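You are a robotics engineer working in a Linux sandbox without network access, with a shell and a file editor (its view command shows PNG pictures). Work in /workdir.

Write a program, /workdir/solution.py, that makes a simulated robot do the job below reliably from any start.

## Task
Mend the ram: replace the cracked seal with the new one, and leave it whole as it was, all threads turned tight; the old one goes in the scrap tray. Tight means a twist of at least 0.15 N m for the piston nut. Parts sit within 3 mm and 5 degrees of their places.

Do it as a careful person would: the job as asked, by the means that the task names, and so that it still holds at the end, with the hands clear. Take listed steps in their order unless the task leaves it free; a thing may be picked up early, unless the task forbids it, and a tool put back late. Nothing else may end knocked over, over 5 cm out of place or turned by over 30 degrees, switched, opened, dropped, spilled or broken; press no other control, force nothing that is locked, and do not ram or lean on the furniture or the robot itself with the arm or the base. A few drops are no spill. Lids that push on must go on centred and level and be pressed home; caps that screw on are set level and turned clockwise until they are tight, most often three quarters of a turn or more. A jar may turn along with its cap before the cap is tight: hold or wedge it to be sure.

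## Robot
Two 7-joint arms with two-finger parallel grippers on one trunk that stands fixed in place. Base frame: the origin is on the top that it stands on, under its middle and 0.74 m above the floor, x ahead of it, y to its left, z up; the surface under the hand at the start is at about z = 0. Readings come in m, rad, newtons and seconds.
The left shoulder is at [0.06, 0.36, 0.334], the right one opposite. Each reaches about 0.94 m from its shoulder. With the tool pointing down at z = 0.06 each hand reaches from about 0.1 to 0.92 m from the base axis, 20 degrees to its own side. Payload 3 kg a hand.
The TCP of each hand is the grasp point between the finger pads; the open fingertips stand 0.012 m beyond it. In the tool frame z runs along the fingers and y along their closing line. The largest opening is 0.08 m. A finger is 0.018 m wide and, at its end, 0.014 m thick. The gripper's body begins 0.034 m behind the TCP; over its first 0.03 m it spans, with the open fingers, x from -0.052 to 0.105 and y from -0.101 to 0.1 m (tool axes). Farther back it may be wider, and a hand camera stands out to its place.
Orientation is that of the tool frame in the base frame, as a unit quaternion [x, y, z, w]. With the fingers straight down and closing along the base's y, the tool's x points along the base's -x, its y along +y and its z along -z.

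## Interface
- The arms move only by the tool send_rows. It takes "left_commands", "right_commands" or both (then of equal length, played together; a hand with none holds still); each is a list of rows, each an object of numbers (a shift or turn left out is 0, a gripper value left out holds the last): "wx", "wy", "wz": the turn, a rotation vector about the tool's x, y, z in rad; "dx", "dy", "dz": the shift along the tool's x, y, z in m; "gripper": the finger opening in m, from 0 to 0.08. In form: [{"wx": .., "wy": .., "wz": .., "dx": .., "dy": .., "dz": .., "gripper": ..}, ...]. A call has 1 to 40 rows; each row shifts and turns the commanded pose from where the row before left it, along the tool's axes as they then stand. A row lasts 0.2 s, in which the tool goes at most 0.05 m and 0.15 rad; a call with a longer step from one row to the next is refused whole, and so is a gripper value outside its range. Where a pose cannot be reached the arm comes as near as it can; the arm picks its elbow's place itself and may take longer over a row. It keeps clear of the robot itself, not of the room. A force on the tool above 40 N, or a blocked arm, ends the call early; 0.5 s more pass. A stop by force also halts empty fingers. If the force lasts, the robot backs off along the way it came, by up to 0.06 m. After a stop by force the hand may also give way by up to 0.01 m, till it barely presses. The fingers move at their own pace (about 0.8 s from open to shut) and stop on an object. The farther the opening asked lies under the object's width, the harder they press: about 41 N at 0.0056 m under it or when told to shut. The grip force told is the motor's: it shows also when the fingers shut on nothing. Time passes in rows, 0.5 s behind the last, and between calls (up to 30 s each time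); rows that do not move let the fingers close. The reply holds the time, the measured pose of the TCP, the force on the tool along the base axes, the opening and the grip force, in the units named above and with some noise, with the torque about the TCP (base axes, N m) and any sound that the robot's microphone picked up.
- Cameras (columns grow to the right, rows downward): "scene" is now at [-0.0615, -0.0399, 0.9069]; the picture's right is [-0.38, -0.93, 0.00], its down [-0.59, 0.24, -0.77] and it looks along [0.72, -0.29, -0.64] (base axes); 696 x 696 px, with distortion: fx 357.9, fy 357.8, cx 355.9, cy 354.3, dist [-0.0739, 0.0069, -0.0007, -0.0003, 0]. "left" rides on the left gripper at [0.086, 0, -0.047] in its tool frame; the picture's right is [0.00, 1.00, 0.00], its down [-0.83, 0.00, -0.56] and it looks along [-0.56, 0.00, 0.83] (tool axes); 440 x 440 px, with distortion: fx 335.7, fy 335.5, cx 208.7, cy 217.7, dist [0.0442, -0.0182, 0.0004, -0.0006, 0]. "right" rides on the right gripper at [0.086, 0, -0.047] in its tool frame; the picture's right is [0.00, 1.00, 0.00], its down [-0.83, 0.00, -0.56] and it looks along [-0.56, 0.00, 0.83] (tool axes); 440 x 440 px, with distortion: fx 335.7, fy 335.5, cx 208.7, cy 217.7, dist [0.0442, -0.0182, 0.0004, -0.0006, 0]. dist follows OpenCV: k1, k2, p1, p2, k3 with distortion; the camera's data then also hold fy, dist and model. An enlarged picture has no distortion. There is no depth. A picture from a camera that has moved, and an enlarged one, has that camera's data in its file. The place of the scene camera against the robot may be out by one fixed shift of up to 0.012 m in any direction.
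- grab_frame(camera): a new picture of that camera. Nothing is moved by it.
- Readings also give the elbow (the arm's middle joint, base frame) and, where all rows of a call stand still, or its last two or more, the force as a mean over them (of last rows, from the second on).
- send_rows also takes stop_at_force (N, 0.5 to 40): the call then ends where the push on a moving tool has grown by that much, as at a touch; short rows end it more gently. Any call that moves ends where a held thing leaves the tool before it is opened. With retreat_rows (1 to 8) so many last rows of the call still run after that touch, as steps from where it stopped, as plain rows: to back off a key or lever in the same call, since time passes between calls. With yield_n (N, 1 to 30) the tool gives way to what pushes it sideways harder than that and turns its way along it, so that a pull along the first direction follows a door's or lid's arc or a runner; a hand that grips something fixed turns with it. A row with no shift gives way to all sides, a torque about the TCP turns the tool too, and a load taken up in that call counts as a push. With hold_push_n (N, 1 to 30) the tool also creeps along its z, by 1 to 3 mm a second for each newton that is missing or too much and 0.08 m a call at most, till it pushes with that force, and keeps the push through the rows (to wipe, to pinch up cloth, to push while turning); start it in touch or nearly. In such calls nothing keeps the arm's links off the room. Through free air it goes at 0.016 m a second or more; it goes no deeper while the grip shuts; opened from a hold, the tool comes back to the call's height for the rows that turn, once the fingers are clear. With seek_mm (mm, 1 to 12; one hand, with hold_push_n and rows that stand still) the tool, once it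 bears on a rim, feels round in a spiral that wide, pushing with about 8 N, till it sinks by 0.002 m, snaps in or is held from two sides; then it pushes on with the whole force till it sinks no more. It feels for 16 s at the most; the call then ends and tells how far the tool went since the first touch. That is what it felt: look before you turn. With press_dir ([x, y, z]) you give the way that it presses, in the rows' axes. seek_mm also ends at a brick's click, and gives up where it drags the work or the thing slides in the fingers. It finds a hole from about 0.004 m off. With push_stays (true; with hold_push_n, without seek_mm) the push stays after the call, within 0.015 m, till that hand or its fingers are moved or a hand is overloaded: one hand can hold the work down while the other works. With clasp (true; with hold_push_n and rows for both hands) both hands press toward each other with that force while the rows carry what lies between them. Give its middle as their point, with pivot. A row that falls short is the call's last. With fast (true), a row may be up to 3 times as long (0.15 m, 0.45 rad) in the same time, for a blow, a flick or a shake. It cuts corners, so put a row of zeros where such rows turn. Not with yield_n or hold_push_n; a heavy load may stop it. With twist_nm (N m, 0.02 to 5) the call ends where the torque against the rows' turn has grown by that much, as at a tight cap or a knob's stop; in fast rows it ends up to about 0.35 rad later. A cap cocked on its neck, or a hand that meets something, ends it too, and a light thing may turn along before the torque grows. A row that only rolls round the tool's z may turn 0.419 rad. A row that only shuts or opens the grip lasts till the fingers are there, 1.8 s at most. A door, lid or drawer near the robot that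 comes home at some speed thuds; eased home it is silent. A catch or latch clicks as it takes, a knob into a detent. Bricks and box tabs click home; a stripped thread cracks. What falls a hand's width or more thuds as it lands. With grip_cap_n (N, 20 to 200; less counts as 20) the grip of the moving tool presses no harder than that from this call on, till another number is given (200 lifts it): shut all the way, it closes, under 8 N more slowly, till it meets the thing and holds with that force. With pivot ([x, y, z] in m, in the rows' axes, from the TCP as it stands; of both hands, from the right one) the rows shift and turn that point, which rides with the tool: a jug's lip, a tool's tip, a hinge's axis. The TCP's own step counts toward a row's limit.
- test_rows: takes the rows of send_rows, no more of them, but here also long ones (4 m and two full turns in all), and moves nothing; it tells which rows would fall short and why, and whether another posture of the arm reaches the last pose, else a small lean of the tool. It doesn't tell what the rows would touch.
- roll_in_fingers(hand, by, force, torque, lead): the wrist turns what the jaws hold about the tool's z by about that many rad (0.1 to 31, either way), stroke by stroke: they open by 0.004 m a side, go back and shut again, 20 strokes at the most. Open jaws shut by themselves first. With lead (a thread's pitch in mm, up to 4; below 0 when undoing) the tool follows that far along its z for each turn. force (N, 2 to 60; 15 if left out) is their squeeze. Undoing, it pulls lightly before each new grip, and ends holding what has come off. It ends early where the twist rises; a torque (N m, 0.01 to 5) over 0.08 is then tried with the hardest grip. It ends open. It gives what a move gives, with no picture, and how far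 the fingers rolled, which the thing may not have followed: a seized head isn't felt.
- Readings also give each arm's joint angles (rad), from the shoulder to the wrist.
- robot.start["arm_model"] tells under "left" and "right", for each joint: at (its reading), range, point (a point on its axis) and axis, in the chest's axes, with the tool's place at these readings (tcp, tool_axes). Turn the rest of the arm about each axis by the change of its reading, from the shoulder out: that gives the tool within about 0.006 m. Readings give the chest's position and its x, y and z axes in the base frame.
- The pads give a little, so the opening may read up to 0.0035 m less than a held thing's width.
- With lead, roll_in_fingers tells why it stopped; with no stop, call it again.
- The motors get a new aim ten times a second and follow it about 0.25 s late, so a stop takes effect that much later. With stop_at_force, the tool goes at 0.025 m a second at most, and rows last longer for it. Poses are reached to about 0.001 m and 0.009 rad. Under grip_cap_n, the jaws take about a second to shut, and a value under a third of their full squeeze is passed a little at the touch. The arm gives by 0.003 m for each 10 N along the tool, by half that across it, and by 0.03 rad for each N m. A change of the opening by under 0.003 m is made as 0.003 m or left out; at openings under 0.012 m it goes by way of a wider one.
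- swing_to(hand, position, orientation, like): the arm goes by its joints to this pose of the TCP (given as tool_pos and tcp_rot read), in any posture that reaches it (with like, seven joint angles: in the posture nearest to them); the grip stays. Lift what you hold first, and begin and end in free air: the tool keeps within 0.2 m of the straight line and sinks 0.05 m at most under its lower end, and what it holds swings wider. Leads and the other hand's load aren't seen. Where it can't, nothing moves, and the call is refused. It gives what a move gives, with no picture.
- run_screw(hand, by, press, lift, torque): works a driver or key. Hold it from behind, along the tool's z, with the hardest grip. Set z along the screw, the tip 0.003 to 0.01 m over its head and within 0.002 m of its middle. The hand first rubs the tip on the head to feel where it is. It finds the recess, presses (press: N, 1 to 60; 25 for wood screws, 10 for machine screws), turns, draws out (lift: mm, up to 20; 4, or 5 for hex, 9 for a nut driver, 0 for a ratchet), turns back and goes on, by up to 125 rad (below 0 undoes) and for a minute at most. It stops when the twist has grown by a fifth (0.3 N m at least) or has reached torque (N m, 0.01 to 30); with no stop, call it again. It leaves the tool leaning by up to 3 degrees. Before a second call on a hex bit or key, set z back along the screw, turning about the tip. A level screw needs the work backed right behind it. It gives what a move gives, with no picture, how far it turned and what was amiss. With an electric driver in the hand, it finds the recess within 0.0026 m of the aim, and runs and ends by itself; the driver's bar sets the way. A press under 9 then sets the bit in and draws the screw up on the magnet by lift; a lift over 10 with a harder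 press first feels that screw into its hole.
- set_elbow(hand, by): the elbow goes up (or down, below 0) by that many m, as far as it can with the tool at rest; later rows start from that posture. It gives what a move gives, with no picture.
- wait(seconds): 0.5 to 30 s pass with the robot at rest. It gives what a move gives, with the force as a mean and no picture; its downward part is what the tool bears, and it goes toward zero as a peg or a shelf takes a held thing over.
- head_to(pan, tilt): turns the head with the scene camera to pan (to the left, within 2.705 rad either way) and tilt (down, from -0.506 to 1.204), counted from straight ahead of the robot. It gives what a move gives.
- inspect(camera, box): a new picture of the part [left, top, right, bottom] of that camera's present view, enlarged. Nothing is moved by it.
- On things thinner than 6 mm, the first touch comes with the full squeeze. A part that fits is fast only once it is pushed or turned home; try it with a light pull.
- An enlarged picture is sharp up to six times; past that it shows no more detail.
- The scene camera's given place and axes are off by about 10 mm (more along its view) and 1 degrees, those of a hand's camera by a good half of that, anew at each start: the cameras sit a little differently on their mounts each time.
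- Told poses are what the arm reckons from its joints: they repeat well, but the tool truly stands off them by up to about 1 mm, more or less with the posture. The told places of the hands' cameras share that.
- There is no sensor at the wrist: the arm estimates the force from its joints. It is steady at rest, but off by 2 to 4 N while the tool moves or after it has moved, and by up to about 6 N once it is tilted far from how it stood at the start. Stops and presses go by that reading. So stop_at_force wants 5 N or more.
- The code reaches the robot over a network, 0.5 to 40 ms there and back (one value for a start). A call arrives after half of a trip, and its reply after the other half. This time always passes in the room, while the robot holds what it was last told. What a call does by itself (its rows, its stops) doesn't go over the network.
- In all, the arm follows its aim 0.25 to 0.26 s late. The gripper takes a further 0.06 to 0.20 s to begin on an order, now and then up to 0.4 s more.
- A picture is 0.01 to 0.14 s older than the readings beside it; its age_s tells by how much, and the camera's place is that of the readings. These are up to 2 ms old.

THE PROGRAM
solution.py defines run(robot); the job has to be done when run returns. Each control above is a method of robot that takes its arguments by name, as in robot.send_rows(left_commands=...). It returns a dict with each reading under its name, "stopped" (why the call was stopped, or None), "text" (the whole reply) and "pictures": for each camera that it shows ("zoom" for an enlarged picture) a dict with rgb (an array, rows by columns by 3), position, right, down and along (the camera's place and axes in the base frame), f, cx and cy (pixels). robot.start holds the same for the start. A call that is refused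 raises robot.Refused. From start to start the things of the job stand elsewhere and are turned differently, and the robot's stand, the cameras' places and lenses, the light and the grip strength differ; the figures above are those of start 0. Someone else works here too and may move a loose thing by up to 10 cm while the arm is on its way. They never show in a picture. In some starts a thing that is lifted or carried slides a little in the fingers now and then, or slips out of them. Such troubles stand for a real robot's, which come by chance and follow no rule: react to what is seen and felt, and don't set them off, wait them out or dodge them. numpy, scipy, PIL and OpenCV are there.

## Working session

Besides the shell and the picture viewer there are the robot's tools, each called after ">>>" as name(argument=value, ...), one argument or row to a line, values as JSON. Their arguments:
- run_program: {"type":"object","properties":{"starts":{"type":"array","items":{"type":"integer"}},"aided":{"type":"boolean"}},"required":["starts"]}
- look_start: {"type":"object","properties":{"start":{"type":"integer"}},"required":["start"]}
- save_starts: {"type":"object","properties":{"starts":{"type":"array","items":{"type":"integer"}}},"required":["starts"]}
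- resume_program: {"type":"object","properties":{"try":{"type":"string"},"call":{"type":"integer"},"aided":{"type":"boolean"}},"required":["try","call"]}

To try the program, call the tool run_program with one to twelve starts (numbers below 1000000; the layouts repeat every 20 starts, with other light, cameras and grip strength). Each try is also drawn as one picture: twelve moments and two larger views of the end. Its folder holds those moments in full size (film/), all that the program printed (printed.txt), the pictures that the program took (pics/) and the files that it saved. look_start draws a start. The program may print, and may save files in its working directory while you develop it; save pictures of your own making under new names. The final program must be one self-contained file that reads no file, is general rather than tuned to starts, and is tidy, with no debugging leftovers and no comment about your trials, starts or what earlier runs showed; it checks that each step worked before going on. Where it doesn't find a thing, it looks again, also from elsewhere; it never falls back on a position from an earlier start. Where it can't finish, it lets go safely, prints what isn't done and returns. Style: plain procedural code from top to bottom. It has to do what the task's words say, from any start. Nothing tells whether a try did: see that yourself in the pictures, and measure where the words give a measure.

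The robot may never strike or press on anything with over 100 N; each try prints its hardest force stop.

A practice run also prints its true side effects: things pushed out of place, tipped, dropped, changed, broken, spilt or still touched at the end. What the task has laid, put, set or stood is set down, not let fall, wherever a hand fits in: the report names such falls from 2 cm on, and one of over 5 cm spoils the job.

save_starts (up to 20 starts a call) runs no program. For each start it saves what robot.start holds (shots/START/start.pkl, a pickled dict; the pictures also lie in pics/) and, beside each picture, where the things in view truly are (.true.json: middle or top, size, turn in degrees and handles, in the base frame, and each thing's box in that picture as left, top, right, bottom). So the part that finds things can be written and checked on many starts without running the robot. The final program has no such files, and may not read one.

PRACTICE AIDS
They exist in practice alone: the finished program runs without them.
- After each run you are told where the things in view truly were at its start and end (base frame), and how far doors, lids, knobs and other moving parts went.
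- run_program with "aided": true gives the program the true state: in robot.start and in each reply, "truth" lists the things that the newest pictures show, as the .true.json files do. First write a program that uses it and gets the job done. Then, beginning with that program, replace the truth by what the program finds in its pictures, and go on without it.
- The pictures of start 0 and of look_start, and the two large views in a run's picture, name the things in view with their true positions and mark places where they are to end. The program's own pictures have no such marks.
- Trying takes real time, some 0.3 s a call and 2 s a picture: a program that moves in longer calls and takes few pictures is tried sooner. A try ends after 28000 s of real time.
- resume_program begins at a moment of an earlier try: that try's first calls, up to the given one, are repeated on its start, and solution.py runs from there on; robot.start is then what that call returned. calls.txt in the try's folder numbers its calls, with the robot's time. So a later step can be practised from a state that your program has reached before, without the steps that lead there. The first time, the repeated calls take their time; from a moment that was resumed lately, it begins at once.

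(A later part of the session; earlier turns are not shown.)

```bash
cd /workdir; cat dev/src/10_head.py dev/src/20_arm.py dev/src/30_move.py
```

```text
"""Mend the ram: strip the piston, swap its cracked seal for the new one and build it up again.

The scene camera gives the lie of the bench, the hand cameras (calibrated on the ram) the exact
places. Every move is checked against a model of the arms and of what stands on the bench.
Lengths are in metres, angles in radians; a pose is a pair (position, axes as columns).
"""
import itertools

import cv2
import numpy as np
from scipy.sparse.csgraph import dijkstra
from scipy.spatial.transform import Rotation

UP = np.array([0.0, 0.0, 1.0])
LEVEL = np.eye(3)
FLIP = np.diag([1.0, -1.0, -1.0])
ORIGIN = (np.zeros(3), LEVEL)
OTHER = {'right': 'left', 'left': 'right'}

# The parts: height of the underside when in place, own height, outer and bore radius, how far
# above the underside the fingers end, and the colour.
PARTS = {
    'piston nut': dict(seat=0.1505, height=0.014, outer=0.0125, bore=0.0063, bite=0.003, colour='steel'),
    'thick washer': dict(seat=0.1455, height=0.005, outer=0.016, bore=0.0075, bite=0.0008, colour='steel'),
    'cushion sleeve': dict(seat=0.1255, height=0.020, outer=0.013, bore=0.0075, bite=0.004, colour='brass'),
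    'buffer ring': dict(seat=0.1165, height=0.009, outer=0.019, bore=0.0075, bite=0.002, colour='red'),
    'piston plate': dict(seat=0.1065, height=0.010, outer=0.0245, bore=0.0075, bite=0.002, colour='steel'),
    'guide ring': dict(seat=0.098, height=0.008, outer=0.025, bore=0.0186, bite=0.002, colour='dark'),
    'backing ring': dict(seat=0.092, height=0.006, outer=0.0255, bore=0.0186, bite=0.0017, colour='white'),
    'cracked seal': dict(seat=0.082, height=0.010, outer=0.0255, bore=0.0186, bite=0.0025, colour='tan'),
    'new seal': dict(seat=0.082, height=0.010, outer=0.0257, bore=0.0186, bite=0.002, colour='azure'),
}
NUT, OLD_SEAL, NEW_SEAL = 'piston nut', 'cracked seal', 'new seal'
RINGS = ['thick washer', 'cushion sleeve', 'buffer ring', 'piston plate', 'guide ring', 'backing ring']
ROD_TOP, HUB_TOP, HUB_RADIUS = 0.169, 0.1065, 0.018
NUT_FLATS, PITCH, THREAD_TURNS = 0.019, 0.00175, 6.05
BOLTS = list(itertools.product((-0.063, 0.063), (-0.043, 0.043)))
MAST = [((-0.035, -0.035, 0), (0.035, 0.035, 0.085)), ((-0.11, -0.028, 0.08), (0.075, 0.028, 0.107)),
        ((-0.12, -0.022, 0.1), (0.018, 0.022, 0.4)), ((-0.2, -0.03, 0.4), (-0.015, 0.03, 0.8))]
SHEET_LEAN, SHEET_HEIGHT, TRAY_FLOOR = np.radians(26), 0.297, 0.004

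# Leaning this far, the palm passes the rod and the hand still stays off the bench.
LEAN = np.radians(48)
REST = np.array([0.0, -0.6, -1.2, 2.0, -0.5, 1.5, 0.3])
LEG = np.array([0.6, 0.6, 0.8, 0.6, 1.1, 0.9, 2.0])  # how far each joint goes in one swing

# The right arm above its foot, stretched upright, as balls (link, x, y, z from the shoulder, radius).
# The left arm is its mirror image.
ARM_BALLS = np.array([
    (0, 0, 0, -0.19, 0.07), (1, 0, 0, -0.11, 0.065), (1, 0, -0.07, 0, 0.06),
    (2, 0, 0.07, 0, 0.06), (2, 0, 0, 0.12, 0.065), (3, 0, 0, 0.22, 0.06), (3, 0.08, 0.055, 0.316, 0.058),
    (4, 0.08, -0.055, 0.316, 0.058), (4, 0, 0, 0.41, 0.06), (5, 0, 0.01, 0.48, 0.06), (5, 0, 0.07, 0.55, 0.04),
    (5, 0, 0.085, 0.62, 0.04), (5, 0, 0.075, 0.7, 0.055), (6, 0, 0, 0.7, 0.055), (6, -0.088, 0, 0.665, 0.05),
    (6, -0.088, 0, 0.72, 0.05), (7, -0.088, 0, 0.78, 0.048), (7, -0.088, 0, 0.845, 0.045),
    (7, -0.088, 0.07, 0.835, 0.045), (7, -0.088, -0.07, 0.835, 0.045), (7, 0.002, 0, 0.848, 0.025),
    (7, -0.088, 0.04, 0.9, 0.022), (7, -0.088, -0.04, 0.9, 0.022)])
BALL_LINK = ARM_BALLS[:, 0].astype(int)
BALL_RADIUS = ARM_BALLS[:, 4]
GIVE = 0.0003       # how far the arm gives for each newton
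LEAST_STEP = 0.001  # how finely it reaches a place
ROOMY = 0.03        # more room than this is no better
SWING_ROOM = 0.02   # the room that a swing by the joints needs
EDGE = 0.06         # change of log colour per pixel that makes an edge

STATE = {}     # the robot, its last readings, and how the job stands
ARMS = {}      # for each hand: the arm's model, what it holds, where it finds the ram
MOUNT = {}     # for each camera: its shift and turn on its mount
WOOD = {}      # for each camera: the colour of the bench
FIXED = {}     # poses of the ram, the leaflet, the tray, the block and the tube
LYING = {}     # poses of the loose parts on the bench


class Unfinished(Exception):
    """The job cannot be carried on."""


# ---------------------------------------------------------------- geometry

def turned(vector):
    return Rotation.from_rotvec(vector).as_matrix()


def turn_of(matrix):
    return Rotation.from_matrix(matrix).as_rotvec()


def unit(vector):
    return vector / np.maximum(np.linalg.norm(vector, axis=-1, keepdims=True), 1e-12)


def wrapped(angle, period=2 * np.pi):
    return (angle + period / 2) % period - period / 2


def heading(angle):
    return np.stack([np.cos(angle), np.sin(angle), 0 * angle], -1)


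def bearing(vector):
    return np.arctan2(vector[..., 1], vector[..., 0])


def circle_of(count):
    return np.arange(count) * 2 * np.pi / count


def pointing(azimuth, lean):
    """Tool axes with the fingers leaning from straight down toward an azimuth, camera in front."""
    ahead = heading(azimuth)
    x = ahead * np.cos(lean) + UP * np.sin(lean)
    z = ahead * np.sin(lean) - UP * np.cos(lean)
    return np.stack([x, np.cross(z, x), z], -1)


def facing(axis):
    """Axes whose z is the given one, turned as little as can be from level."""
    across = np.cross(UP, axis)
    size = np.linalg.norm(across, axis=-1, keepdims=True)
    return turned(unit(across + [1e-9, 0, 0]) * np.arctan2(size, axis[..., 2:]))


def tilt_of(axes):
    return float(np.arccos(np.clip(axes[2, 2], -1, 1)))


def solid(pose, low, high, margin, radius=0.0, wall=None):
    """A box in a pose's axes; a radius rounds it outward in x and y, a wall makes it hollow."""
    low, high = np.array(low, float), np.array(high, float)
    return dict(middle=pose[0] + pose[1] @ (low + high) / 2, axes=pose[1], half=(high - low) / 2,
                margin=margin, radius=radius, wall=wall)


def round_solid(pose, low, high, radius, margin, wall=None):
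    return solid(pose, (0, 0, low), (0, 0, high), margin, radius, wall)


def distance(points, thing):
    """Signed distance of points from a solid."""
    x, y, z = np.moveaxis(np.abs((points - thing['middle']) @ thing['axes']) - thing['half'], -1, 0)
    flat = np.hypot(np.maximum(x, 0), np.maximum(y, 0)) + np.minimum(np.maximum(x, y), 0) - thing['radius']
    if thing['wall']:
        flat = np.maximum(flat, -flat - thing['wall'])
    return np.hypot(np.maximum(flat, 0), np.maximum(z, 0)) + np.minimum(np.maximum(flat, z), 0)


def room_for(points, radii, solids):
    """For each set of balls, the least room to the solids beyond their margins."""
    room = np.full(len(points), ROOMY)
    if not len(points):
        return room
    middle = points.mean(1)
    reach = (np.linalg.norm(points - middle[:, None], axis=2) + radii).max()
    for thing in solids:
        near = distance(middle, thing) < reach + ROOMY + thing['margin']
        if near.any():
            room[near] = np.minimum(room[near], (distance(points[near], thing) - radii).min(1) - thing['margin'])
    return room


def skin_of(boxes, spacing):
    """Points on the faces of boxes."""
    points = []
    for box in boxes:
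        grid = np.array(list(itertools.product(*[np.linspace(-1, 1, int(2 * half / spacing) + 2) for half in box['half']])))
        points.append(box['middle'] + (grid[(np.abs(grid) == 1).any(1)] * box['half']) @ box['axes'].T)
    return np.vstack(points)


def hand_boxes(pose):
    """The gripper's body with its camera, for a pose of the tool."""
    camera = (pose[0] + pose[1] @ (0.086, 0, -0.047), pose[1] @ turned((0, -0.594, 0)))
    boxes = [((-0.02, -0.102, -0.06), (0.02, 0.102, -0.034)), ((-0.03, -0.102, -0.1), (0.03, 0.102, -0.06)),
             ((-0.052, -0.016, -0.08), (-0.03, 0.016, -0.0455)), ((0.03, -0.006, -0.1), (0.085, 0.006, -0.066)),
             ((-0.042, -0.042, -0.155), (0.042, 0.042, -0.1)), ((-0.022, -0.09, -0.135), (0.022, 0.09, -0.1))]
    return [solid(pose, low, high, 0.0) for low, high in boxes] + [solid(camera, (-0.013, -0.013, -0.025), (0.013, 0.013, 0.001), 0.0)]


def finger_boxes(pose, opening):
    boxes = []
    for side, (width, thickness, back, front) in itertools.product(
            (1, -1), ((0.009, 0.014, -0.009, 0.012), (0.01, 0.02, -0.02, -0.009), (0.0105, 0.027, -0.036, -0.02))):
        near, far = sorted((side * opening / 2, side * (opening / 2 + thickness)))
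        boxes.append(solid(pose, (-width, near, back), (width, far, front), 0.0))
    return boxes


HAND_SKIN = skin_of(hand_boxes(ORIGIN), 0.013)
BENCH = solid(ORIGIN, (-2, -2, -1), (2, 2, 0), 0.0)


# ---------------------------------------------------------------- what stands on the bench

def part_solids(name, pose, margin=0.002):
    """A part's pose is that of its middle."""
    top, outer, bore = PARTS[name]['height'] / 2, PARTS[name]['outer'], PARTS[name]['bore']
    steps = [(top, NUT_FLATS / 2), (0.002 - top, outer)] if name == NUT else [(top, outer)]
    return [round_solid(pose, -top, height, radius, margin, radius - bore) for height, radius in steps]


def seated(name, ram):
    return ram[0] + UP * (PARTS[name]['seat'] + PARTS[name]['height'] / 2), ram[1]


def stack_solids(ram):
    """The rod with all that is on it."""
    return ([round_solid(ram, 0.03, ROD_TOP, 0.005, 0.006), round_solid(ram, 0.06, 0.082, 0.025, 0.004),
             round_solid(ram, 0.06, HUB_TOP, HUB_RADIUS, 0.004)]
            + [thing for name in STATE['on rod'] for thing in part_solids(name, seated(name, ram), 0.004)])


def sheet_of(leaflet):
    return leaflet[0], leaflet[1] @ turned((-SHEET_LEAN, 0, 0))


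def solids_of(name, pose):
    """What stands fast on the bench, as solids."""
    if name == 'ram':
        return ([solid(pose, (-0.075, -0.055, 0), (0.075, 0.055, 0.012), 0.002),
                 solid(pose, (-0.04, -0.026, 0), (0.04, 0.026, 0.038), 0.002)]
                + [solid(pose, (x - 0.006, -0.032, 0.019), (x + 0.006, 0.032, 0.032), 0.001) for x in (-0.028, 0.028)]
                + [round_solid((pose[0] + pose[1] @ (*bolt, 0), LEVEL), 0, 0.02, 0.006, 0.002) for bolt in BOLTS])
    if name == 'leaflet':
        return [solid(sheet_of(pose), (-0.21, 0, 0), (0.21, 0.06, SHEET_HEIGHT), 0.012),
                solid(pose, (-0.21, 0.13, 0), (0.21, 0.195, 0.2), 0.012)]
    if name == 'tray':
        return [solid(pose, (-0.07, -0.055, 0), (0.07, 0.055, 0.032), 0.003, wall=0.003)]
    if name == 'block':
        return [solid(pose, (-0.04, -0.04, 0), (0.04, 0.04, 0.01), 0.0015), round_solid(pose, 0, 0.016, 0.015, 0.0015)]
    return [solid(pose, (-0.125, -0.04, 0), (0.125, 0.04, 0.09), 0.015)]


def feet():
    """What the head's mast and the arms stand on."""
    solids = [round_solid(ORIGIN, 0, 0.055, 0.05, 0.005)]
    for foot in [(arm['shoulder'] * (1, 1, 0), LEVEL) for arm in ARMS.values()]:
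        solids += [round_solid(foot, 0, 0.14, 0.07, 0.025), solid(foot, (-0.15, -0.078, 0), (0, 0.078, 0.13), 0.006),
                   solid(foot, (-0.15, -0.09, 0), (0.008, 0.09, 0.02), 0.003)]
    return solids


def bench_solids(without=()):
    """All that a hand has to keep clear of, the head's mast included, but for the things named."""
    solids = feet() + [solid(ORIGIN, low, high, 0.007) for low, high in MAST if 'mast' not in without]
    for name, pose in FIXED.items():
        solids += solids_of(name, pose) * (name not in without)
    if 'ram' in FIXED and 'stack' not in without:
        solids += stack_solids(FIXED['ram'])
    return solids + [thing for name, pose in LYING.items() if name not in without for thing in part_solids(name, pose)]


# ---------------------------------------------------------------- the arms

def load_arm(hand, start):
    model, chest = start['arm_model'][hand], np.array(start['chest position'])
    low, high = np.array(model['range']).T
    arm = ARMS[hand] = dict(
        at=np.array(model['at']), low=low, high=high, point=np.array(model['point']) + chest,
        axis=unit(np.array(model['axis'])), tcp=np.array(model['tcp']) + chest,
        tool=turned(turn_of(np.array(model['tool_axes']).T)), ram=None, holds=None, gripped=0.0)
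    arm['shoulder'] = arm['point'][0]
    turns, shifts = links(hand, np.zeros((1, 7)))
    upright = arm['shoulder'] + ARM_BALLS[:, 1:4] * (1, 1 if hand == 'right' else -1, 1)
    arm['balls'] = np.einsum('kji,kj->ki', turns[0, BALL_LINK], upright - shifts[0, BALL_LINK])


def links(hand, joints):
    """How each link is turned and shifted from where the arm's model has it."""
    arm = ARMS[hand]
    own = turned(((joints - arm['at'])[..., None] * arm['axis']).reshape(-1, 3)).reshape(-1, 7, 3, 3)
    slide = arm['point'] - np.einsum('nkij,kj->nki', own, arm['point'])
    turns, shifts = np.tile(LEVEL, (len(joints), 8, 1, 1)), np.zeros((len(joints), 8, 3))
    for k in range(7):
        shifts[:, k + 1] = shifts[:, k] + (turns[:, k] @ slide[:, k, :, None])[..., 0]
        turns[:, k + 1] = turns[:, k] @ own[:, k]
    return turns, shifts


def tool_at(hand, joints):
    turns, shifts = links(hand, np.atleast_2d(joints))
    return turns[:, 7] @ ARMS[hand]['tcp'] + shifts[:, 7], turns[:, 7] @ ARMS[hand]['tool']


def balls_at(hand, joints):
    turns, shifts = links(hand, np.atleast_2d(joints))
    return np.einsum('nkij,kj->nki', turns[:, BALL_LINK], ARMS[hand]['balls']) + shifts[:, BALL_LINK]


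def strain(hand, joints):
    """How awkward postures are (near the joints' ends, twisted, or with a straight wrist), and its slope."""
    arm = ARMS[hand]
    above, below = np.exp((arm['low'] - joints) / 0.15), np.exp((joints - arm['high']) / 0.15)
    cost, slope = 3 * (above + below).sum(1), 20 * (below - above)
    straight = np.exp(-(joints[:, 5] / 0.25) ** 2)
    slope[:, 2] += 0.6 * joints[:, 2]
    slope[:, 5] -= 32 * joints[:, 5] * straight
    return cost + 0.3 * joints[:, 2] ** 2 + straight, slope


def solve_joints(hand, places, axes, joints, steps, ease=0.15):
    """Joint angles for tool poses, from given ones on, and whether they get there."""
    arm = ARMS[hand]
    joints = np.array(joints, float)
    low, high = np.minimum(arm['low'] + 0.03, joints), np.maximum(arm['high'] - 0.03, joints)
    stuck = np.zeros(joints.shape, bool)
    for step in range(steps + 1):
        turns, shifts = links(hand, joints)
        tcp = turns[:, 7] @ arm['tcp'] + shifts[:, 7]
        miss = np.hstack([places - tcp, 0.3 * turn_of(axes @ (turns[:, 7] @ arm['tool']).transpose(0, 2, 1))])
        if step == steps:
            return joints, np.linalg.norm(miss, axis=1) < 0.002
        about = np.einsum('nkij,kj->nki', turns[:, :7], arm['axis'])
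        through = np.einsum('nkij,kj->nki', turns[:, :7], arm['point']) + shifts[:, :7]
        effect = np.concatenate([np.cross(about, tcp[:, None] - through), 0.3 * about], 2) * ~stuck[..., None]
        relief = -ease * np.clip(strain(hand, joints)[1], -1, 1) * (step < 0.7 * steps)
< truncated lines 315-330 >
...d[:, 1, 0] - wanted[:, 0, 1], wanted[:, 0, 0] + wanted[:, 1, 1]) * roll_sense(hand)
        middle = (arm['low'][6] + arm['high'][6]) / 2
        joints[:, 6] = middle + wrapped(roll - middle)
        guesses.append(np.clip(joints, arm['low'] + 0.03, arm['high'] - 0.03))
    return guesses


def roll_sense(hand):
    return np.sign(ARMS[hand]['axis'][6] @ ARMS[hand]['tool'][:, 2])


def hand_room(places, axes, opening, solids, load=()):
    """Room round the hand and its load; none if it would go into the bench."""
    skin = np.vstack([HAND_SKIN, skin_of(finger_boxes(ORIGIN, opening), 0.007), *load])
    rooms = []
    for first in range(0, len(places), 500):
        points = places[first:first + 500, None] + skin @ axes[first:first + 500].transpose(0, 2, 1)
        above = (points[:, :len(HAND_SKIN), 2].min(1) > 0.003) & (points[:, :, 2].min(1) > -0.002)
        rooms.append(np.where(above, room_for(points, 0.0, solids), -1))
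    return np.concatenate(rooms)


def gaps(balls, these, others, those):
    apart = np.linalg.norm(balls[:, these, None] - others[:, None, those], axis=3)
    return (apart - BALL_RADIUS[these, None] - BALL_RADIUS[those]).min((1, 2))


def arm_room(hand, joints, solids, other):
    """Room round the arm: to the bench and its things, to itself, and to the other arm's posture."""
    balls, others = balls_at(hand, joints), balls_at(OTHER[hand], other)
    arm = (BALL_LINK > 2) & (BALL_LINK < 7)
    return np.min([room_for(balls[:, arm], BALL_RADIUS[arm] + 0.008, solids),
                   (balls[:, arm, 2] - BALL_RADIUS[arm]).min(1) - 0.01,
                   gaps(balls, BALL_LINK >= 6, balls, BALL_LINK <= 3) - 0.012,
                   gaps(balls, BALL_LINK < 7, others, BALL_LINK >= 0) - 0.015,
                   gaps(balls, BALL_LINK == 7, others, BALL_LINK < 7) - 0.015], 0)


def tightness(room):
    return np.where(room > 0, 2 * (1 - np.minimum(room, ROOMY) / ROOMY) ** 2, np.inf)


def postures(hand, places, axes, opening, solids, like=None):
    """The easiest posture for each tool pose, and its cost (infinite where there is none)."""
    cost = tightness(hand_room(places, axes, opening, solids))
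    best, least = np.zeros((len(places), 7)), np.full(len(places), np.inf)
    free = np.flatnonzero(np.isfinite(cost) & (np.linalg.norm(places - ARMS[hand]['shoulder'], axis=1) < 0.97))
    if not len(free):
        return best, least
    guesses = first_guesses(hand, places[free], axes[free]) if like is None else [np.broadcast_to(like, best.shape)[free]]
    for guess in guesses:
        joints, there = solve_joints(hand, places[free], axes[free], guess, 40 if like is None else 20)
        total = np.where(there, cost[free] + strain(hand, joints)[0] + tightness(arm_room(hand, joints, solids, REST)), np.inf)
        better = total < least[free]
        best[free[better]], least[free[better]] = joints[better], total[better]
    return best, least


# ---------------------------------------------------------------- moving

def call(control, **arguments):
    reply = getattr(STATE['robot'], control)(**arguments)
    if 'left_tool_pos' in reply:
        STATE['readings'] = reply
    return reply


def pose_of(hand):
    readings = STATE['readings']
    return np.array(readings[hand + '_tool_pos']), Rotation.from_quat(readings[hand + '_tcp_rot']).as_matrix()


def joints_of(hand):
    return np.array(STATE['readings'][hand + '_joint angles'])


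def opening_of(hand):
    return STATE['readings'][hand + '_opening']


def shifted(pose, vector):
    return pose[0] + vector, pose[1]


def line(start, end, step=0.035, long_way=False):
    """Poses from one (left out) to another; the turn about the vertical goes the short or the long way."""
    spin = wrapped(bearing(end[1][:, 1]) - bearing(start[1][:, 1]))
    spin -= 2 * np.pi * np.sign(spin) * long_way
    rest = turn_of(start[1].T @ turned(-UP * spin) @ end[1])
    count = int(np.ceil(max(np.linalg.norm(end[0] - start[0]) / step, (abs(spin) + np.linalg.norm(rest)) / 0.14, 1e-3)))
    return [(start[0] + (end[0] - start[0]) * share, turned(UP * spin * share) @ start[1] @ turned(rest * share))
            for share in np.arange(1, count + 1) / count]


def rows_through(poses):
    return [dict(zip(('dx', 'dy', 'dz', 'wx', 'wy', 'wz'), map(float, [*(b[0] - a[0]) @ a[1], *turn_of(a[1].T @ b[1])])))
            for a, b in zip(poses, poses[1:])]


def send(hand, rows, **options):
    """Plays rows; tells whether they ran to their end."""
    for first in range(0, len(rows), 40):
        if call('send_rows', **{hand + '_commands': rows[first:first + 40]}, **options)['stopped']:
            return False
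    return True


def within_reach(hand, poses):
    """The robot's own word on a path that begins where the hand is."""
    rows = rows_through(poses[:-1:len(poses) // 39 + 1] + poses[-1:])
    return 'fall short' not in call('test_rows', **{hand + '_commands': rows})['text']


def run_along(hand, poses):
    return send(hand, rows_through(poses)) and np.linalg.norm(pose_of(hand)[0] - poses[-1][0]) < 0.01


def move(hand, goal, step=0.03, **options):
    start = pose_of(hand)
    return send(hand, rows_through([start] + line(start, goal, step)) + [{}], **options)


def lift(hand, height, step=0.03, **options):
    return move(hand, shifted(pose_of(hand), UP * height), step, **options)


def settle(hand, goal):
    """Takes out what the arm falls short of a pose, across, in height and in turn, as far as its least step allows."""
    for within in LEAST_STEP * np.array([0.5, 0.5, 0.55, 0.6, 0.7, 0.8]):
        place, axes = pose_of(hand)
        miss = goal[0] - place
        miss *= np.hypot(miss, (miss[1], miss[0], 0)) > within
        askew = np.linalg.norm(turn_of(axes.T @ goal[1])) > 0.012
        if not (miss.any() or askew):
            break
        move(hand, (place + miss, goal[1] if askew else axes), 0.01)


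def unwind(hand, joints):
    """Rolls the wrist back to where it stands in a posture."""
    roll = (joints[6] - joints_of(hand)[6]) * roll_sense(hand)
    count = int(abs(roll) / 0.3) + 1
    send(hand, [{'wz': float(roll / count)}] * count)


def open_to(hand, opening):
    send(hand, [{'gripper': float(min(opening, 0.08))}])
    ARMS[hand]['holds'] = None


def load_of(hand):
    """Points round the part that the hand holds, in tool axes."""
    if not ARMS[hand]['holds']:
        return []
    name, (place, axes) = ARMS[hand]['holds']
    rim = PARTS[name]['outer'] * heading(circle_of(16))
    return [place + (rim * size + UP * side * PARTS[name]['height'] / 2) @ axes.T for side in (1, -1) for size in (1, 0.5)]


def surroundings(hand, without=()):
    other = pose_of(OTHER[hand])
    return bench_solids(without) + hand_boxes(other) + finger_boxes(other, opening_of(OTHER[hand]))


def arm_follows(hand, joints, poses, solids):
    """The posture at the end of a path, or None where the arm can't follow it freely."""
    track = [joints]
    for place, axes in poses[1:]:
        following, there = solve_joints(hand, place[None], axes[None], [track[-1]], 4, 0.02)
        if not there[0] or np.abs(following[0] - track[-1]).max() > 0.7:
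            return None
        track.append(following[0])
    rooms = arm_room(hand, np.array(track), solids, joints_of(OTHER[hand]))
    return track[-1] if rooms.min() > min(-0.005, rooms[0] - 0.002) else None


def follow(hand, joints, poses, solids, room=0.0):
    """The same for a path on which the hand and its load need room, too."""
    rooms = hand_room(*map(np.array, zip(*poses)), opening_of(hand), solids, load_of(hand))
    return None if rooms.min() < min(room, rooms[0] - 0.001, max(rooms[-1] - 0.001, 0)) else arm_follows(hand, joints, poses, solids)


def arc(start, end, bow, long_way):
    """Poses as on a line, but bowed to one side by a share of its length."""
    poses = line(start, end, 0.035 / np.hypot(1, 2 * bow), long_way)
    swerves = bow * np.sin(np.linspace(0, np.pi, len(poses) + 1)[1:])
    return [shifted(pose, swerve * np.cross(UP, end[0] - start[0])) for pose, swerve in zip(poses, swerves)]


def past_edge(poses):
    """How far a path leads out beyond the bench."""
    outline = cv2.convexHull(STATE['bare'][:, :2].astype(np.float32))
    return max(0, *[-cv2.pointPolygonTest(outline, place[:2].tolist(), True) for place, _ in poses])


def glide(hand, goal, joints):
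    """Goes up, across and down to a pose, as low as there is room, and with a load rather round things
    than over them; tells whether it got there."""
    start, solids = pose_of(hand), surroundings(hand)
    floor = max(start[0][2], goal[0][2])
    heights = [0.0, floor] + [z for z in (0.08, 0.13, 0.21, 0.26, 0.33, 0.4) if z > floor]
    bows = (0.0, 0.15, -0.15, 0.3, -0.3) if ARMS[hand]['holds'] else (0.0,)
    shapes = sorted(itertools.product(heights, bows), key=lambda shape: shape[0] + 0.15 * abs(shape[1]))
    for long_way, (height, bow) in itertools.product((False, True), shapes):
        over = [shifted(pose, UP * max(height - pose[0][2], 0)) for pose in (start, goal)]
        path = [start] + line(start, over[0]) + [over[0]] + arc(*over, bow, long_way) + [over[1]] + line(over[1], goal)
        if bow and past_edge(path) > past_edge([start, goal]) + 0.02:
            continue
        end = follow(hand, joints_of(hand), path, solids, 0.012)
        if end is not None and np.abs(end - joints).max() < 1.5 and within_reach(hand, path):
            return run_along(hand, path)
    return False


def room_in(hand, joints, solids):
    """Room round the arm, the hand and its load in some postures."""
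    return np.minimum(hand_room(*tool_at(hand, joints), opening_of(hand), solids, load_of(hand)),
                      arm_room(hand, joints, solids, joints_of(OTHER[hand])) + 0.015)


def way_up(hand, pose, joints, solids):
    """A path straight up from a pose till there is room to swing, and the posture at its end."""
    path, top = [pose], joints
    for height in (0.03, 0.06, 0.1, 0.15):
        longer = [pose] + line(pose, shifted(pose, UP * height))
        end = follow(hand, joints, longer, solids) if room_in(hand, top[None], solids)[0] < ROOMY else None
        if end is None:
            break
        path, top = longer, end
    return path, top


def passable(hand, start, end, solids):
    """Whether the joints can go straight from one posture to another; near a tight end less room will do."""
    for step in (0.25, 0.03):
        joints = np.linspace(start, end, int(np.abs(end - start).max() / step) + 3)
        rooms, places = room_in(hand, joints, solids), tool_at(hand, joints)[0]
        needs = [rooms[k] - 0.002 + 0.1 * np.linalg.norm(places - places[k], axis=1) for k in (0, -1)]
        if (rooms < np.minimum(SWING_ROOM, np.minimum(*needs))).any():
            return False
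    return True


def waypoints(hand, start, end, solids):
    """Free postures above and beside the straight way of the joints."""
    random = STATE['random']
    joints = start + np.clip(random.uniform(-0.4, 1.4, (160, 1)), 0, 1) * (end - start)
    places, axes = tool_at(hand, joints)
    offsets = random.uniform(0.2, 1, (160, 1)) * (random.normal(0, 0.13, (160, 3)) + UP * 0.3)
    joints = solve_joints(hand, places + offsets, turned(random.normal(0, 0.15, (160, 3))) @ axes, joints, 10)[0]
    return joints[room_in(hand, joints, solids) > SWING_ROOM + 0.004]


def route(hand, start, end, solids):
    """Postures by way of which the joints get freely from one posture to another; none if there is no way."""
    if passable(hand, start, end, solids):
        return [end]
    nodes = np.vstack([start, end, waypoints(hand, start, end, solids)])
    places, cleared = tool_at(hand, nodes)[0], set()
    costs = 0.1 + np.linalg.norm(places[:, None] - places, axis=2) + 0.15 * np.linalg.norm(nodes[:, None] - nodes, axis=2)
    for _ in range(300):
        following = dijkstra(costs, indices=1, return_predecessors=True)[1]
        if following[0] < 0:
            break
        path = [0]
        while path[-1] != 1:
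            path.append(following[path[-1]])
        for one, other in zip(path, path[1:]):
            if (one, other) not in cleared and not passable(hand, nodes[one], nodes[other], solids):
                costs[one, other] = costs[other, one] = np.inf
                break
            cleared.add((one, other))
        else:
            return list(nodes[path[1:]])
    return []


def swing_through(hand, stations):
    """Goes by the joints through some postures, in legs so short that the arm takes them straight."""
    for end in stations:
        start = joints_of(hand)
        for joints in np.linspace(start, end, int(np.max(np.abs(end - start) / LEG)) + 2)[1:]:
            place, axes = (value[0] for value in tool_at(hand, joints))
            try:
                if call('swing_to', hand=hand, position=place.tolist(), like=joints.tolist(),
                        orientation=Rotation.from_matrix(axes).as_quat().tolist())['stopped']:
                    return False
            except STATE['robot'].Refused:
                return False
    return bool(stations)


def swing(hand, goal, joints):
    """Goes up, over by the joints and down to a pose; tells whether it got there."""
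    load, solids = ARMS[hand]['holds'], surroundings(hand) + [BENCH]
    coming, top = way_up(hand, goal, joints, solids)
    for _ in range(2):
        leaving, _ = way_up(hand, pose_of(hand), joints_of(hand), solids)
        if len(leaving) > 1 and not has_lost(hand, load) and within_reach(hand, leaving):
            run_along(hand, leaving)
        if not has_lost(hand, load) and swing_through(hand, route(hand, joints_of(hand), top, solids)):
            path = [pose_of(hand), *coming[::-1]]
            return len(coming) == 1 or (within_reach(hand, path) and run_along(hand, path))
    return False


def travel(hand, goal, joints):
    """Takes the hand to a pose, in about the given posture; tells whether it got there."""
    load = ARMS[hand]['holds']
    return glide(hand, goal, joints) or (not has_lost(hand, load) and swing(hand, goal, joints))


def swings_aside(hand):
    return np.abs(joints_of(hand) - REST).max() < 0.1 or swing(hand, tuple(value[0] for value in tool_at(hand, REST)), REST)


def rest(hand):
    """Takes the arm off to its side, out of the work and out of the head's view; the other one first, where that hems it in."""
    for _ in range(4):
        if swings_aside(hand) or (swings_aside(OTHER[hand]) and swings_aside(hand)):
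            return
        lift(hand, 0.05, stop_at_force=10)
    raise Unfinished(f'the {hand} arm finds no way to its side')


def squeezes(hand):
    return STATE['readings'][hand + '_grasp_force'] > 8


def still_holds(hand):
    if not squeezes(hand) or opening_of(hand) < max(0.003, ARMS[hand]['gripped'] - 0.005):
        ARMS[hand]['holds'] = None
    return ARMS[hand]['holds'] is not None


def has_lost(hand, load):
    return load is not None and not still_holds(hand)
```

```bash
cd /workdir; cat dev/src/60_handle.py
```

```text
# ---------------------------------------------------------------- gripping, and setting down

def width_of(name):
    return NUT_FLATS if name == NUT else 2 * PARTS[name]['outer']


def goes_on_hub(name):
    return PARTS[name]['bore'] > HUB_RADIUS


def gape_for(name):
    return width_of(name) + 0.014


def fingertips(axes, lean, height):
    """Places of the TCP that put leaning fingers on the z axis, with their lowest edge at a height."""
    aside = 0.009 * min(1.0, lean / LEAN)
    return UP * (height + (0.009 - abs(aside)) * abs(np.sin(lean))) - axes @ (-aside, 0, 0.012)


def fingers_at(azimuths, leans, height):
    """The same for some azimuths at each of some leans, as places and axes."""
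    return (np.concatenate([fingertips(pointing(azimuths, lean), lean, height) for lean in leans]),
            np.concatenate([pointing(azimuths, lean) for lean in leans]))


def grips(name, pose, leans, count=24):
    """Tool poses that take a part across its rim; the nut's are square to its flats."""
    azimuths = circle_of(6 if name == NUT and count <= 24 else count) + np.pi / 6
    places, axes = fingers_at(azimuths, leans, PARTS[name]['bite'] - PARTS[name]['height'] / 2)
    return pose[0] + places @ pose[1].T, pose[1] @ axes


def righting(axis):
    """For a part's axis in tool axes: the lean of the hand on the bench that rights it best, and how far it stays tipped."""
    lean = np.clip(np.arctan2(axis[..., 0], np.abs(axis[..., 1]) - axis[..., 2]), -0.43, LEAN + 0.04)
    return lean, np.arccos(np.clip(axis[..., 0] * np.sin(lean) - axis[..., 2] * np.cos(lean), -1, 1))


def approaches(hand, places, axes, away, opening, solids, extra=0.0):
    """Those tool poses that a hand can come to in a straight line from some way off, easiest first."""
    away = np.broadcast_to(away, places.shape)
    there, cost = postures(hand, places, axes, opening, solids)
    free = np.flatnonzero(np.isfinite(cost))
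    if not len(free):
        return []
    before, more = postures(hand, places[free] + away[free], axes[free], opening, solids, there[free])
    cost = (cost + extra)[free] + 0.5 * more + (0.5 if ARMS[hand]['holds'] else 0.15) * np.abs(before - joints_of(hand)).max(1)
    return [dict(hand=hand, cost=cost[k], pose=(places[free[k]], axes[free[k]]), away=away[free[k]], opening=opening,
                 there=there[free[k]], before=before[k]) for k in np.argsort(cost) if np.isfinite(cost[k])]


def easiest_first(ways):
    return sorted(ways, key=lambda way: way['cost'])


def stand_off(way):
    """Takes the hand to where an approach begins; into the planned posture where the arm's own choice would be in the way."""
    hand, start = way['hand'], shifted(way['pose'], way['away'])
    onward, there = line(start, way['pose'], 0.02), travel(hand, start, way['before'])
    if there and arm_follows(hand, joints_of(hand), [start, *onward], surroundings(hand)) is None:
        there = swing(hand, start, way['before'])
    return there and within_reach(hand, [pose_of(hand), *onward])


def differs(way, other):
    return other['hand'] != way['hand'] or np.abs(other['before'] - way['before']).max() > 0.3


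def first_reached(ways):
    """Takes a hand to the start of the first approach that works out, and tells which; None if there is none."""
    for _ in range(8):
        if not ways:
            break
        way = ways[0]
        hand, load = way['hand'], ARMS[way['hand']]['holds']
        rest(OTHER[hand])
        if not load and abs(opening_of(hand) - way['opening']) > 0.002:
            open_to(hand, way['opening'])
        reached = stand_off(way)
        if has_lost(hand, load):
            break
        if reached:
            return way
        ways = [other for other in ways if differs(way, other)]
    return None


def hold(hand, name, pose):
    """Notes where a part sits in the hand. Taken across its rim it is centred; of a ring, either face may be its top."""
    place, axes = pose_of(hand)
    offset, turn = (pose[0] - place) @ axes, axes.T @ pose[1]
    offset[1] *= abs(offset[1]) > 0.01
    ARMS[hand].update(holds=(name, (offset, turn @ FLIP if name != NUT and turn[2, 2] > 0 else turn)), gripped=opening_of(hand))


def held_pose(hand):
    (place, axes), (offset, turn) = pose_of(hand), ARMS[hand]['holds'][1]
    return place + axes @ offset, axes @ turn


def carrying(hand, places, axes):
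    """Tool poses that bring the held part to some poses."""
    offset, turn = ARMS[hand]['holds'][1]
    return places - axes @ turn.T @ offset, axes @ turn.T


def laying(hand, floors, azimuths):
    """Tool poses that lay the held part, as level as can be, on each of some places from each of some sides."""
    name, (offset, turn) = ARMS[hand]['holds']
    tips, axes = fingers_at(azimuths, [righting(turn[:, 2])[0]], 0.0)
    places = UP * depth_of(name, axes[0] @ turn) - axes @ offset
    places = floors[:, None] + places + UP * max(0, tips[0, 2] - places[0, 2])
    return places.reshape(-1, 3), np.tile(axes, (len(floors), 1, 1))


def close_on(hand, name, pose, grip, about=None):
    """Goes in to a grip and shuts the fingers; tells whether they have the part: squarely, or anyhow at about a given width."""
    gape = opening_of(hand)
    if move(hand, grip, 0.01, stop_at_force=12) or np.linalg.norm(pose_of(hand)[0] - grip[0]) < 0.002:
        settle(hand, grip)
        send(hand, [{'gripper': 0.0}])
        low, high = (about - 0.0075, about + 0.005) if about else (width_of(name) - 0.004, width_of(name) + 0.0015)
        if max(low, 0.003) < opening_of(hand) < high:
            hold(hand, name, pose)
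            return True
        open_to(hand, gape)
    return False


def bear_down(hand, way, force):
    """Lowers the hand by a way, bears there with about a force and eases off; tells how much it fell short."""
    goal = pose_of(hand)[0][2] - way
    for _ in range(3):
        before = pose_of(hand)[0][2] - goal
        free = lift(hand, -before - GIVE * force, 0.002, stop_at_force=min(40, 1.5 * force + 4))
        short = pose_of(hand)[0][2] - goal
        if free:
            lift(hand, short + GIVE * force)
        if free or short < 0.001 or before - short < 0.0007:
            break
    return short


def set_down(way, floor=0.0):
    """From the start of an approach, sets the held part down and backs off; tells whether it lies there."""
    hand = way['hand']
    name = ARMS[hand]['holds'][0]
    move(hand, shifted(way['pose'], UP * 0.014), 0.015, stop_at_force=12)
    if not still_holds(hand):
        return False
    bear_down(hand, pose_of(hand)[0][2] - way['pose'][0][2], 5)
    if not still_holds(hand):
        return False
    place = held_pose(hand)[0] * (1, 1, 0) + UP * (floor + PARTS[name]['height'] / 2)
    upright = tilt_of(held_pose(hand)[1]) < 0.8
    open_to(hand, opening_of(hand) + 0.01)
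    move(hand, shifted(way['pose'], way['away']), 0.02)
    quality, pose = find_flat([picture(hand)], name, place, 0.012) if upright else (0.0, None)
    if quality > 0.65:
        LYING[name] = pose
    return quality > 0.65


def hangs_on_hub(name):
    return off_rod(LYING[name][0]) < 0.02


def way_out(name):
    """How far a loose part has to be lifted: off the bench, or over the end of the rod."""
    return UP * (ROD_TOP + 0.03 - LYING[name][0][2] if hangs_on_hub(name) else 0.05)


def square_ways(name, hand, lean):
    """Ways to take a part that lies flat so that it sits level in a hand that leans so."""
    if tilt_of(LYING[name][1]) > 0.03 or hangs_on_hub(name):
        return []
    return approaches(hand, *grips(name, LYING[name], [lean]), way_out(name), gape_for(name), bench_solids((name,)))


def loose_grips(name):
    """Kinds of grip for a part however it lies: across its rim, by its wall or by its faces.
    Each is places, axes, the width between the fingers, the play beside that, and a cost."""
    (place, turn), hangs = LYING[name], hangs_on_hub(name)
    outer, bore, height = (PARTS[name][key] for key in ('outer', 'bore', 'height'))
    leans = np.radians(np.arange(-48, 73, 12))
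    if abs(turn[2, 2]) < 0.4:
        leans, sides = np.radians(np.arange(-24, 49, 6)), circle_of(36)
        rim, faces = (fingers_at(bearing(turn[:, 2]) + aside, leans, -0.005) for aside in (sides, circle_of(2) + np.pi / 2))
        return [(place + rim[0], rim[1], 2 * outer, 0.014, np.tile(6 * np.abs(np.sin(sides)), len(leans))),
                (place + faces[0], faces[1], height, 0.014, 1.0)]
    places, axes = map(np.concatenate, zip(*[grips(name, (place + UP * 0.001, face), leans, 48) for face in (turn, turn @ FLIP)]))
    outward = np.repeat([turn[:, 2], -turn[:, 2]], len(places) // 2, 0)
    kinds = [(places, axes, 2 * outer, 0.014, 0.0), (places + 0.35 * height * outward, axes, 2 * outer, 0.008, 4.0)]
    if hangs:
        kinds.append((places - 0.003 * outward, axes, 2 * outer, 0.014, -2.0))
    if goes_on_hub(name):
        kinds += [(places + side * (outer + bore) / 2 * axes[:, :, 1], axes, outer - bore, 0.014, 1.0 + 4 * hangs) for side in (1, -1)]
    return kinds


def loose_ways(name):
    """Ways to take a part however it lies; those that can right it come first."""
    ways, whim = [], heading(STATE['random'].uniform(0, 2 * np.pi, 1))[0]  # so that a second try comes from another side
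    for hand, (places, axes, width, play, doubt) in itertools.product(OTHER, loose_grips(name)):
        axis = LYING[name][1][:, 2] @ axes
        tipped = righting(axis if name == NUT else axis * np.copysign(1, -axis[:, 2:]))[1]
        extra = doubt + 6 * tipped + 8 * np.abs(axes[:, 2, 1]) * hangs_on_hub(name) + 0.4 * axes[:, :, 1] @ whim
        ways += [dict(way, about=width)
                 for way in approaches(hand, places, axes, way_out(name), width + play, bench_solids((name,)), extra)]
    return easiest_first(ways)


def parking_ways(hand, then):
    """Ways to set the held part on the bare bench; then names a hand and a lean that are to take it from there."""
    name, ram, solids = ARMS[hand]['holds'][0], FIXED['ram'][0], bench_solids()
    spots = STATE['bare'][room_for(STATE['bare'][:, None] + UP * 0.01, PARTS[name]['outer'], solids + STATE['kept free']) > 0.015]
    spots = nearest_first(spots[(np.linalg.norm(spots - ram, axis=1) > 0.14) & (spots[:, 0] > 0.1)], ram)
    ways = []
    for first in range(0, min(len(spots), 720), 40):
        batch, sides = spots[first:first + 40], circle_of(12)
        extra = 8 * np.linalg.norm(batch - ram, axis=1) + 3 * ~in_sight(ram + UP * 0.2, batch + UP * 0.1, solids)
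        if then:
            places, axes = grips(name, (UP * PARTS[name]['height'] / 2, LEVEL), then[1:], count=12)
            places, axes = (batch[:, None] + places).reshape(-1, 3), np.tile(axes, (len(batch), 1, 1))
            joints, cost = postures(then[0], places, axes, gape_for(name), solids)
            cost = np.maximum(cost, postures(then[0], places + UP * 0.05, axes, gape_for(name), solids, joints)[1])
            extra += np.minimum(cost.reshape(len(batch), -1).min(1), 8)
        ways = easiest_first(ways + approaches(hand, *laying(hand, batch, sides), UP * 0.05, gape_for(name), solids,
                                               np.repeat(extra, len(sides))))
        if len(ways) > 8 and ways[0]['cost'] < 8 * np.linalg.norm(batch[-1] - ram) + 3:
            break
    return ways


def park(hand, then=None):
    """Sets the held part down on the bench; tells whether it lies where it was meant to."""
    name = ARMS[hand]['holds'][0]
    way = first_reached(parking_ways(hand, then))
    if way is None and ARMS[hand]['holds']:
        raise Unfinished(f'there is no place to set the {name} down')
    return way is not None and set_down(way)


def put_down(hand, name, then=None):
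    """Parks a part that the hand should be holding; finds it again where it has got away."""
    if not (still_holds(hand) and park(hand, then)):
        recover(name, pose_of(hand)[0])


def pick(name, way):
    """From the start of an approach, picks a part up after a last look; tells the hand that holds it, or None."""
    hand, known, view = way['hand'], LYING[name], picture(way['hand'])
    if tilt_of(known[1]) < 0.03:
        quality, pose = find_flat([view], name, known[0], 0.012)
    else:
        quality, pose = match_part([view], name, [(grid_round(known[0], 0.005, 0.001), known[1])], 0.0015,
                                   (0.002, 0.002, 0.0007, 0.02, 0.02), bench_solids((name, 'mast')))
    if quality < 0.45 or (quality < 0.6 and np.linalg.norm(pose[0] - known[0]) > 0.002):
        recover(name, known[0])
        return None
    LYING[name] = pose
    spin = wrapped(bearing(pose[1][:, 0]) - bearing(known[1][:, 0]), np.pi / 3) * (name == NUT and 'about' not in way)
    if np.linalg.norm(pose[0] - known[0]) > 0.004 or abs(spin) > 0.2:
        return None
    twist = turned(UP * spin)
    grip = pose[0] + twist @ (way['pose'][0] - known[0]), twist @ way['pose'][1]
    move(hand, shifted(grip, way['away'] / 2), 0.02)
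    if close_on(hand, name, (pose[0], twist @ known[1]), grip, way.get('about')):
        del LYING[name]
    move(hand, shifted(grip, way['away']), 0.015)
    if still_holds(hand):
        return hand
    recover(name, pose[0])
    return None


def pull_costs(name, places, axes, pulls, solids):
    """For each pull and each tool pose: how little it frees a part, and how tight it gets for the hand."""
    place, outer = LYING[name][0], PARTS[name]['outer']
    free = STATE['bare'][room_for(STATE['bare'][:, None] + UP * 0.02, 0.05, solids) > 0.02]
    room = sum(room_for(place + share * pulls[:, None], outer, solids) for share in (0.25, 0.5, 1))
    remains = np.linalg.norm(place + pulls[:, None] - free, axis=2).min(1)
    return (60 * remains - 100 * room)[:, None] + [tightness(hand_room(places + pull, axes, 0.0, solids)) for pull in pulls]


def drag(name):
    """Draws a part out toward the free bench, with the shut fingertips in its bore, on its top or on its near rim."""
    (place, turn), pulls, leans = LYING[name], 0.04 * heading(circle_of(16)), np.radians(np.arange(-36, 61, 12))
    for caution, aside in ((1.0, 0.0), (1.0, 0.7), (0.4, 0.0), (0.4, 0.7))[::1 if tilt_of(turn) < 0.1 else 2]:
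        places, axes = fingers_at(circle_of(36), leans, place[2] + depth_of(name, turn) * (aside > 0 or not goes_on_hub(name)))
        places += place * (1, 1, 0) - aside * PARTS[name]['outer'] * unit(axes[:, :, 2] * (1, 1, 0))
        solids = [dict(thing, margin=caution * thing['margin']) for thing in bench_solids((name,))]
        extra = pull_costs(name, places, axes, pulls, solids).min(0) + np.repeat(np.abs(leans), 36)
        way = first_reached(easiest_first(way for hand in OTHER
                                          for way in approaches(hand, places, axes, way_out(name), 0.0, solids, extra)))
        if way:
            break
    else:
        raise Unfinished(f'the {name} lies where no hand gets at it')
    hand, pull = way['hand'], pulls[np.argmin(pull_costs(name, way['pose'][0][None], way['pose'][1][None], pulls, solids))]
    bear_down(hand, way['away'][2], 5)
    lift(hand, -5 * GIVE)
    move(hand, shifted(pose_of(hand), pull), 0.005, stop_at_force=15)
    lift(hand, way['away'][2], stop_at_force=15)
    recover(name, place + pull)


def shift(name, then=None):
    """Moves a part from where it lies awkwardly to a free place."""
    STATE['kept free'].append(round_solid((LYING[name][0], LEVEL), -0.01, 0.01, 0.0, 0.0))
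    ways = loose_ways(name)
    hand = pull_off(name, ways) if name in (OLD_SEAL, NEW_SEAL) and hangs_on_hub(name) else None
    if hand is None:
        way = first_reached(ways)
        hand = pick(name, way) if way else drag(name)
    if hand:
        put_down(hand, name, then)


def fetch(name, hand, lean):
    """Picks a part up so that it sits level in a hand that leans so; tells whether it did,
    which it does not where the part has dropped onto the rod."""
    for attempt in range(10):
        if name not in LYING:
            return False
        way = first_reached(square_ways(name, hand, lean)) if attempt % 4 < 3 else None
        if way is None:
            shift(name, (hand, lean))
        elif pick(name, way):
            return True
    raise Unfinished(f'the {name} could not be picked up')
```

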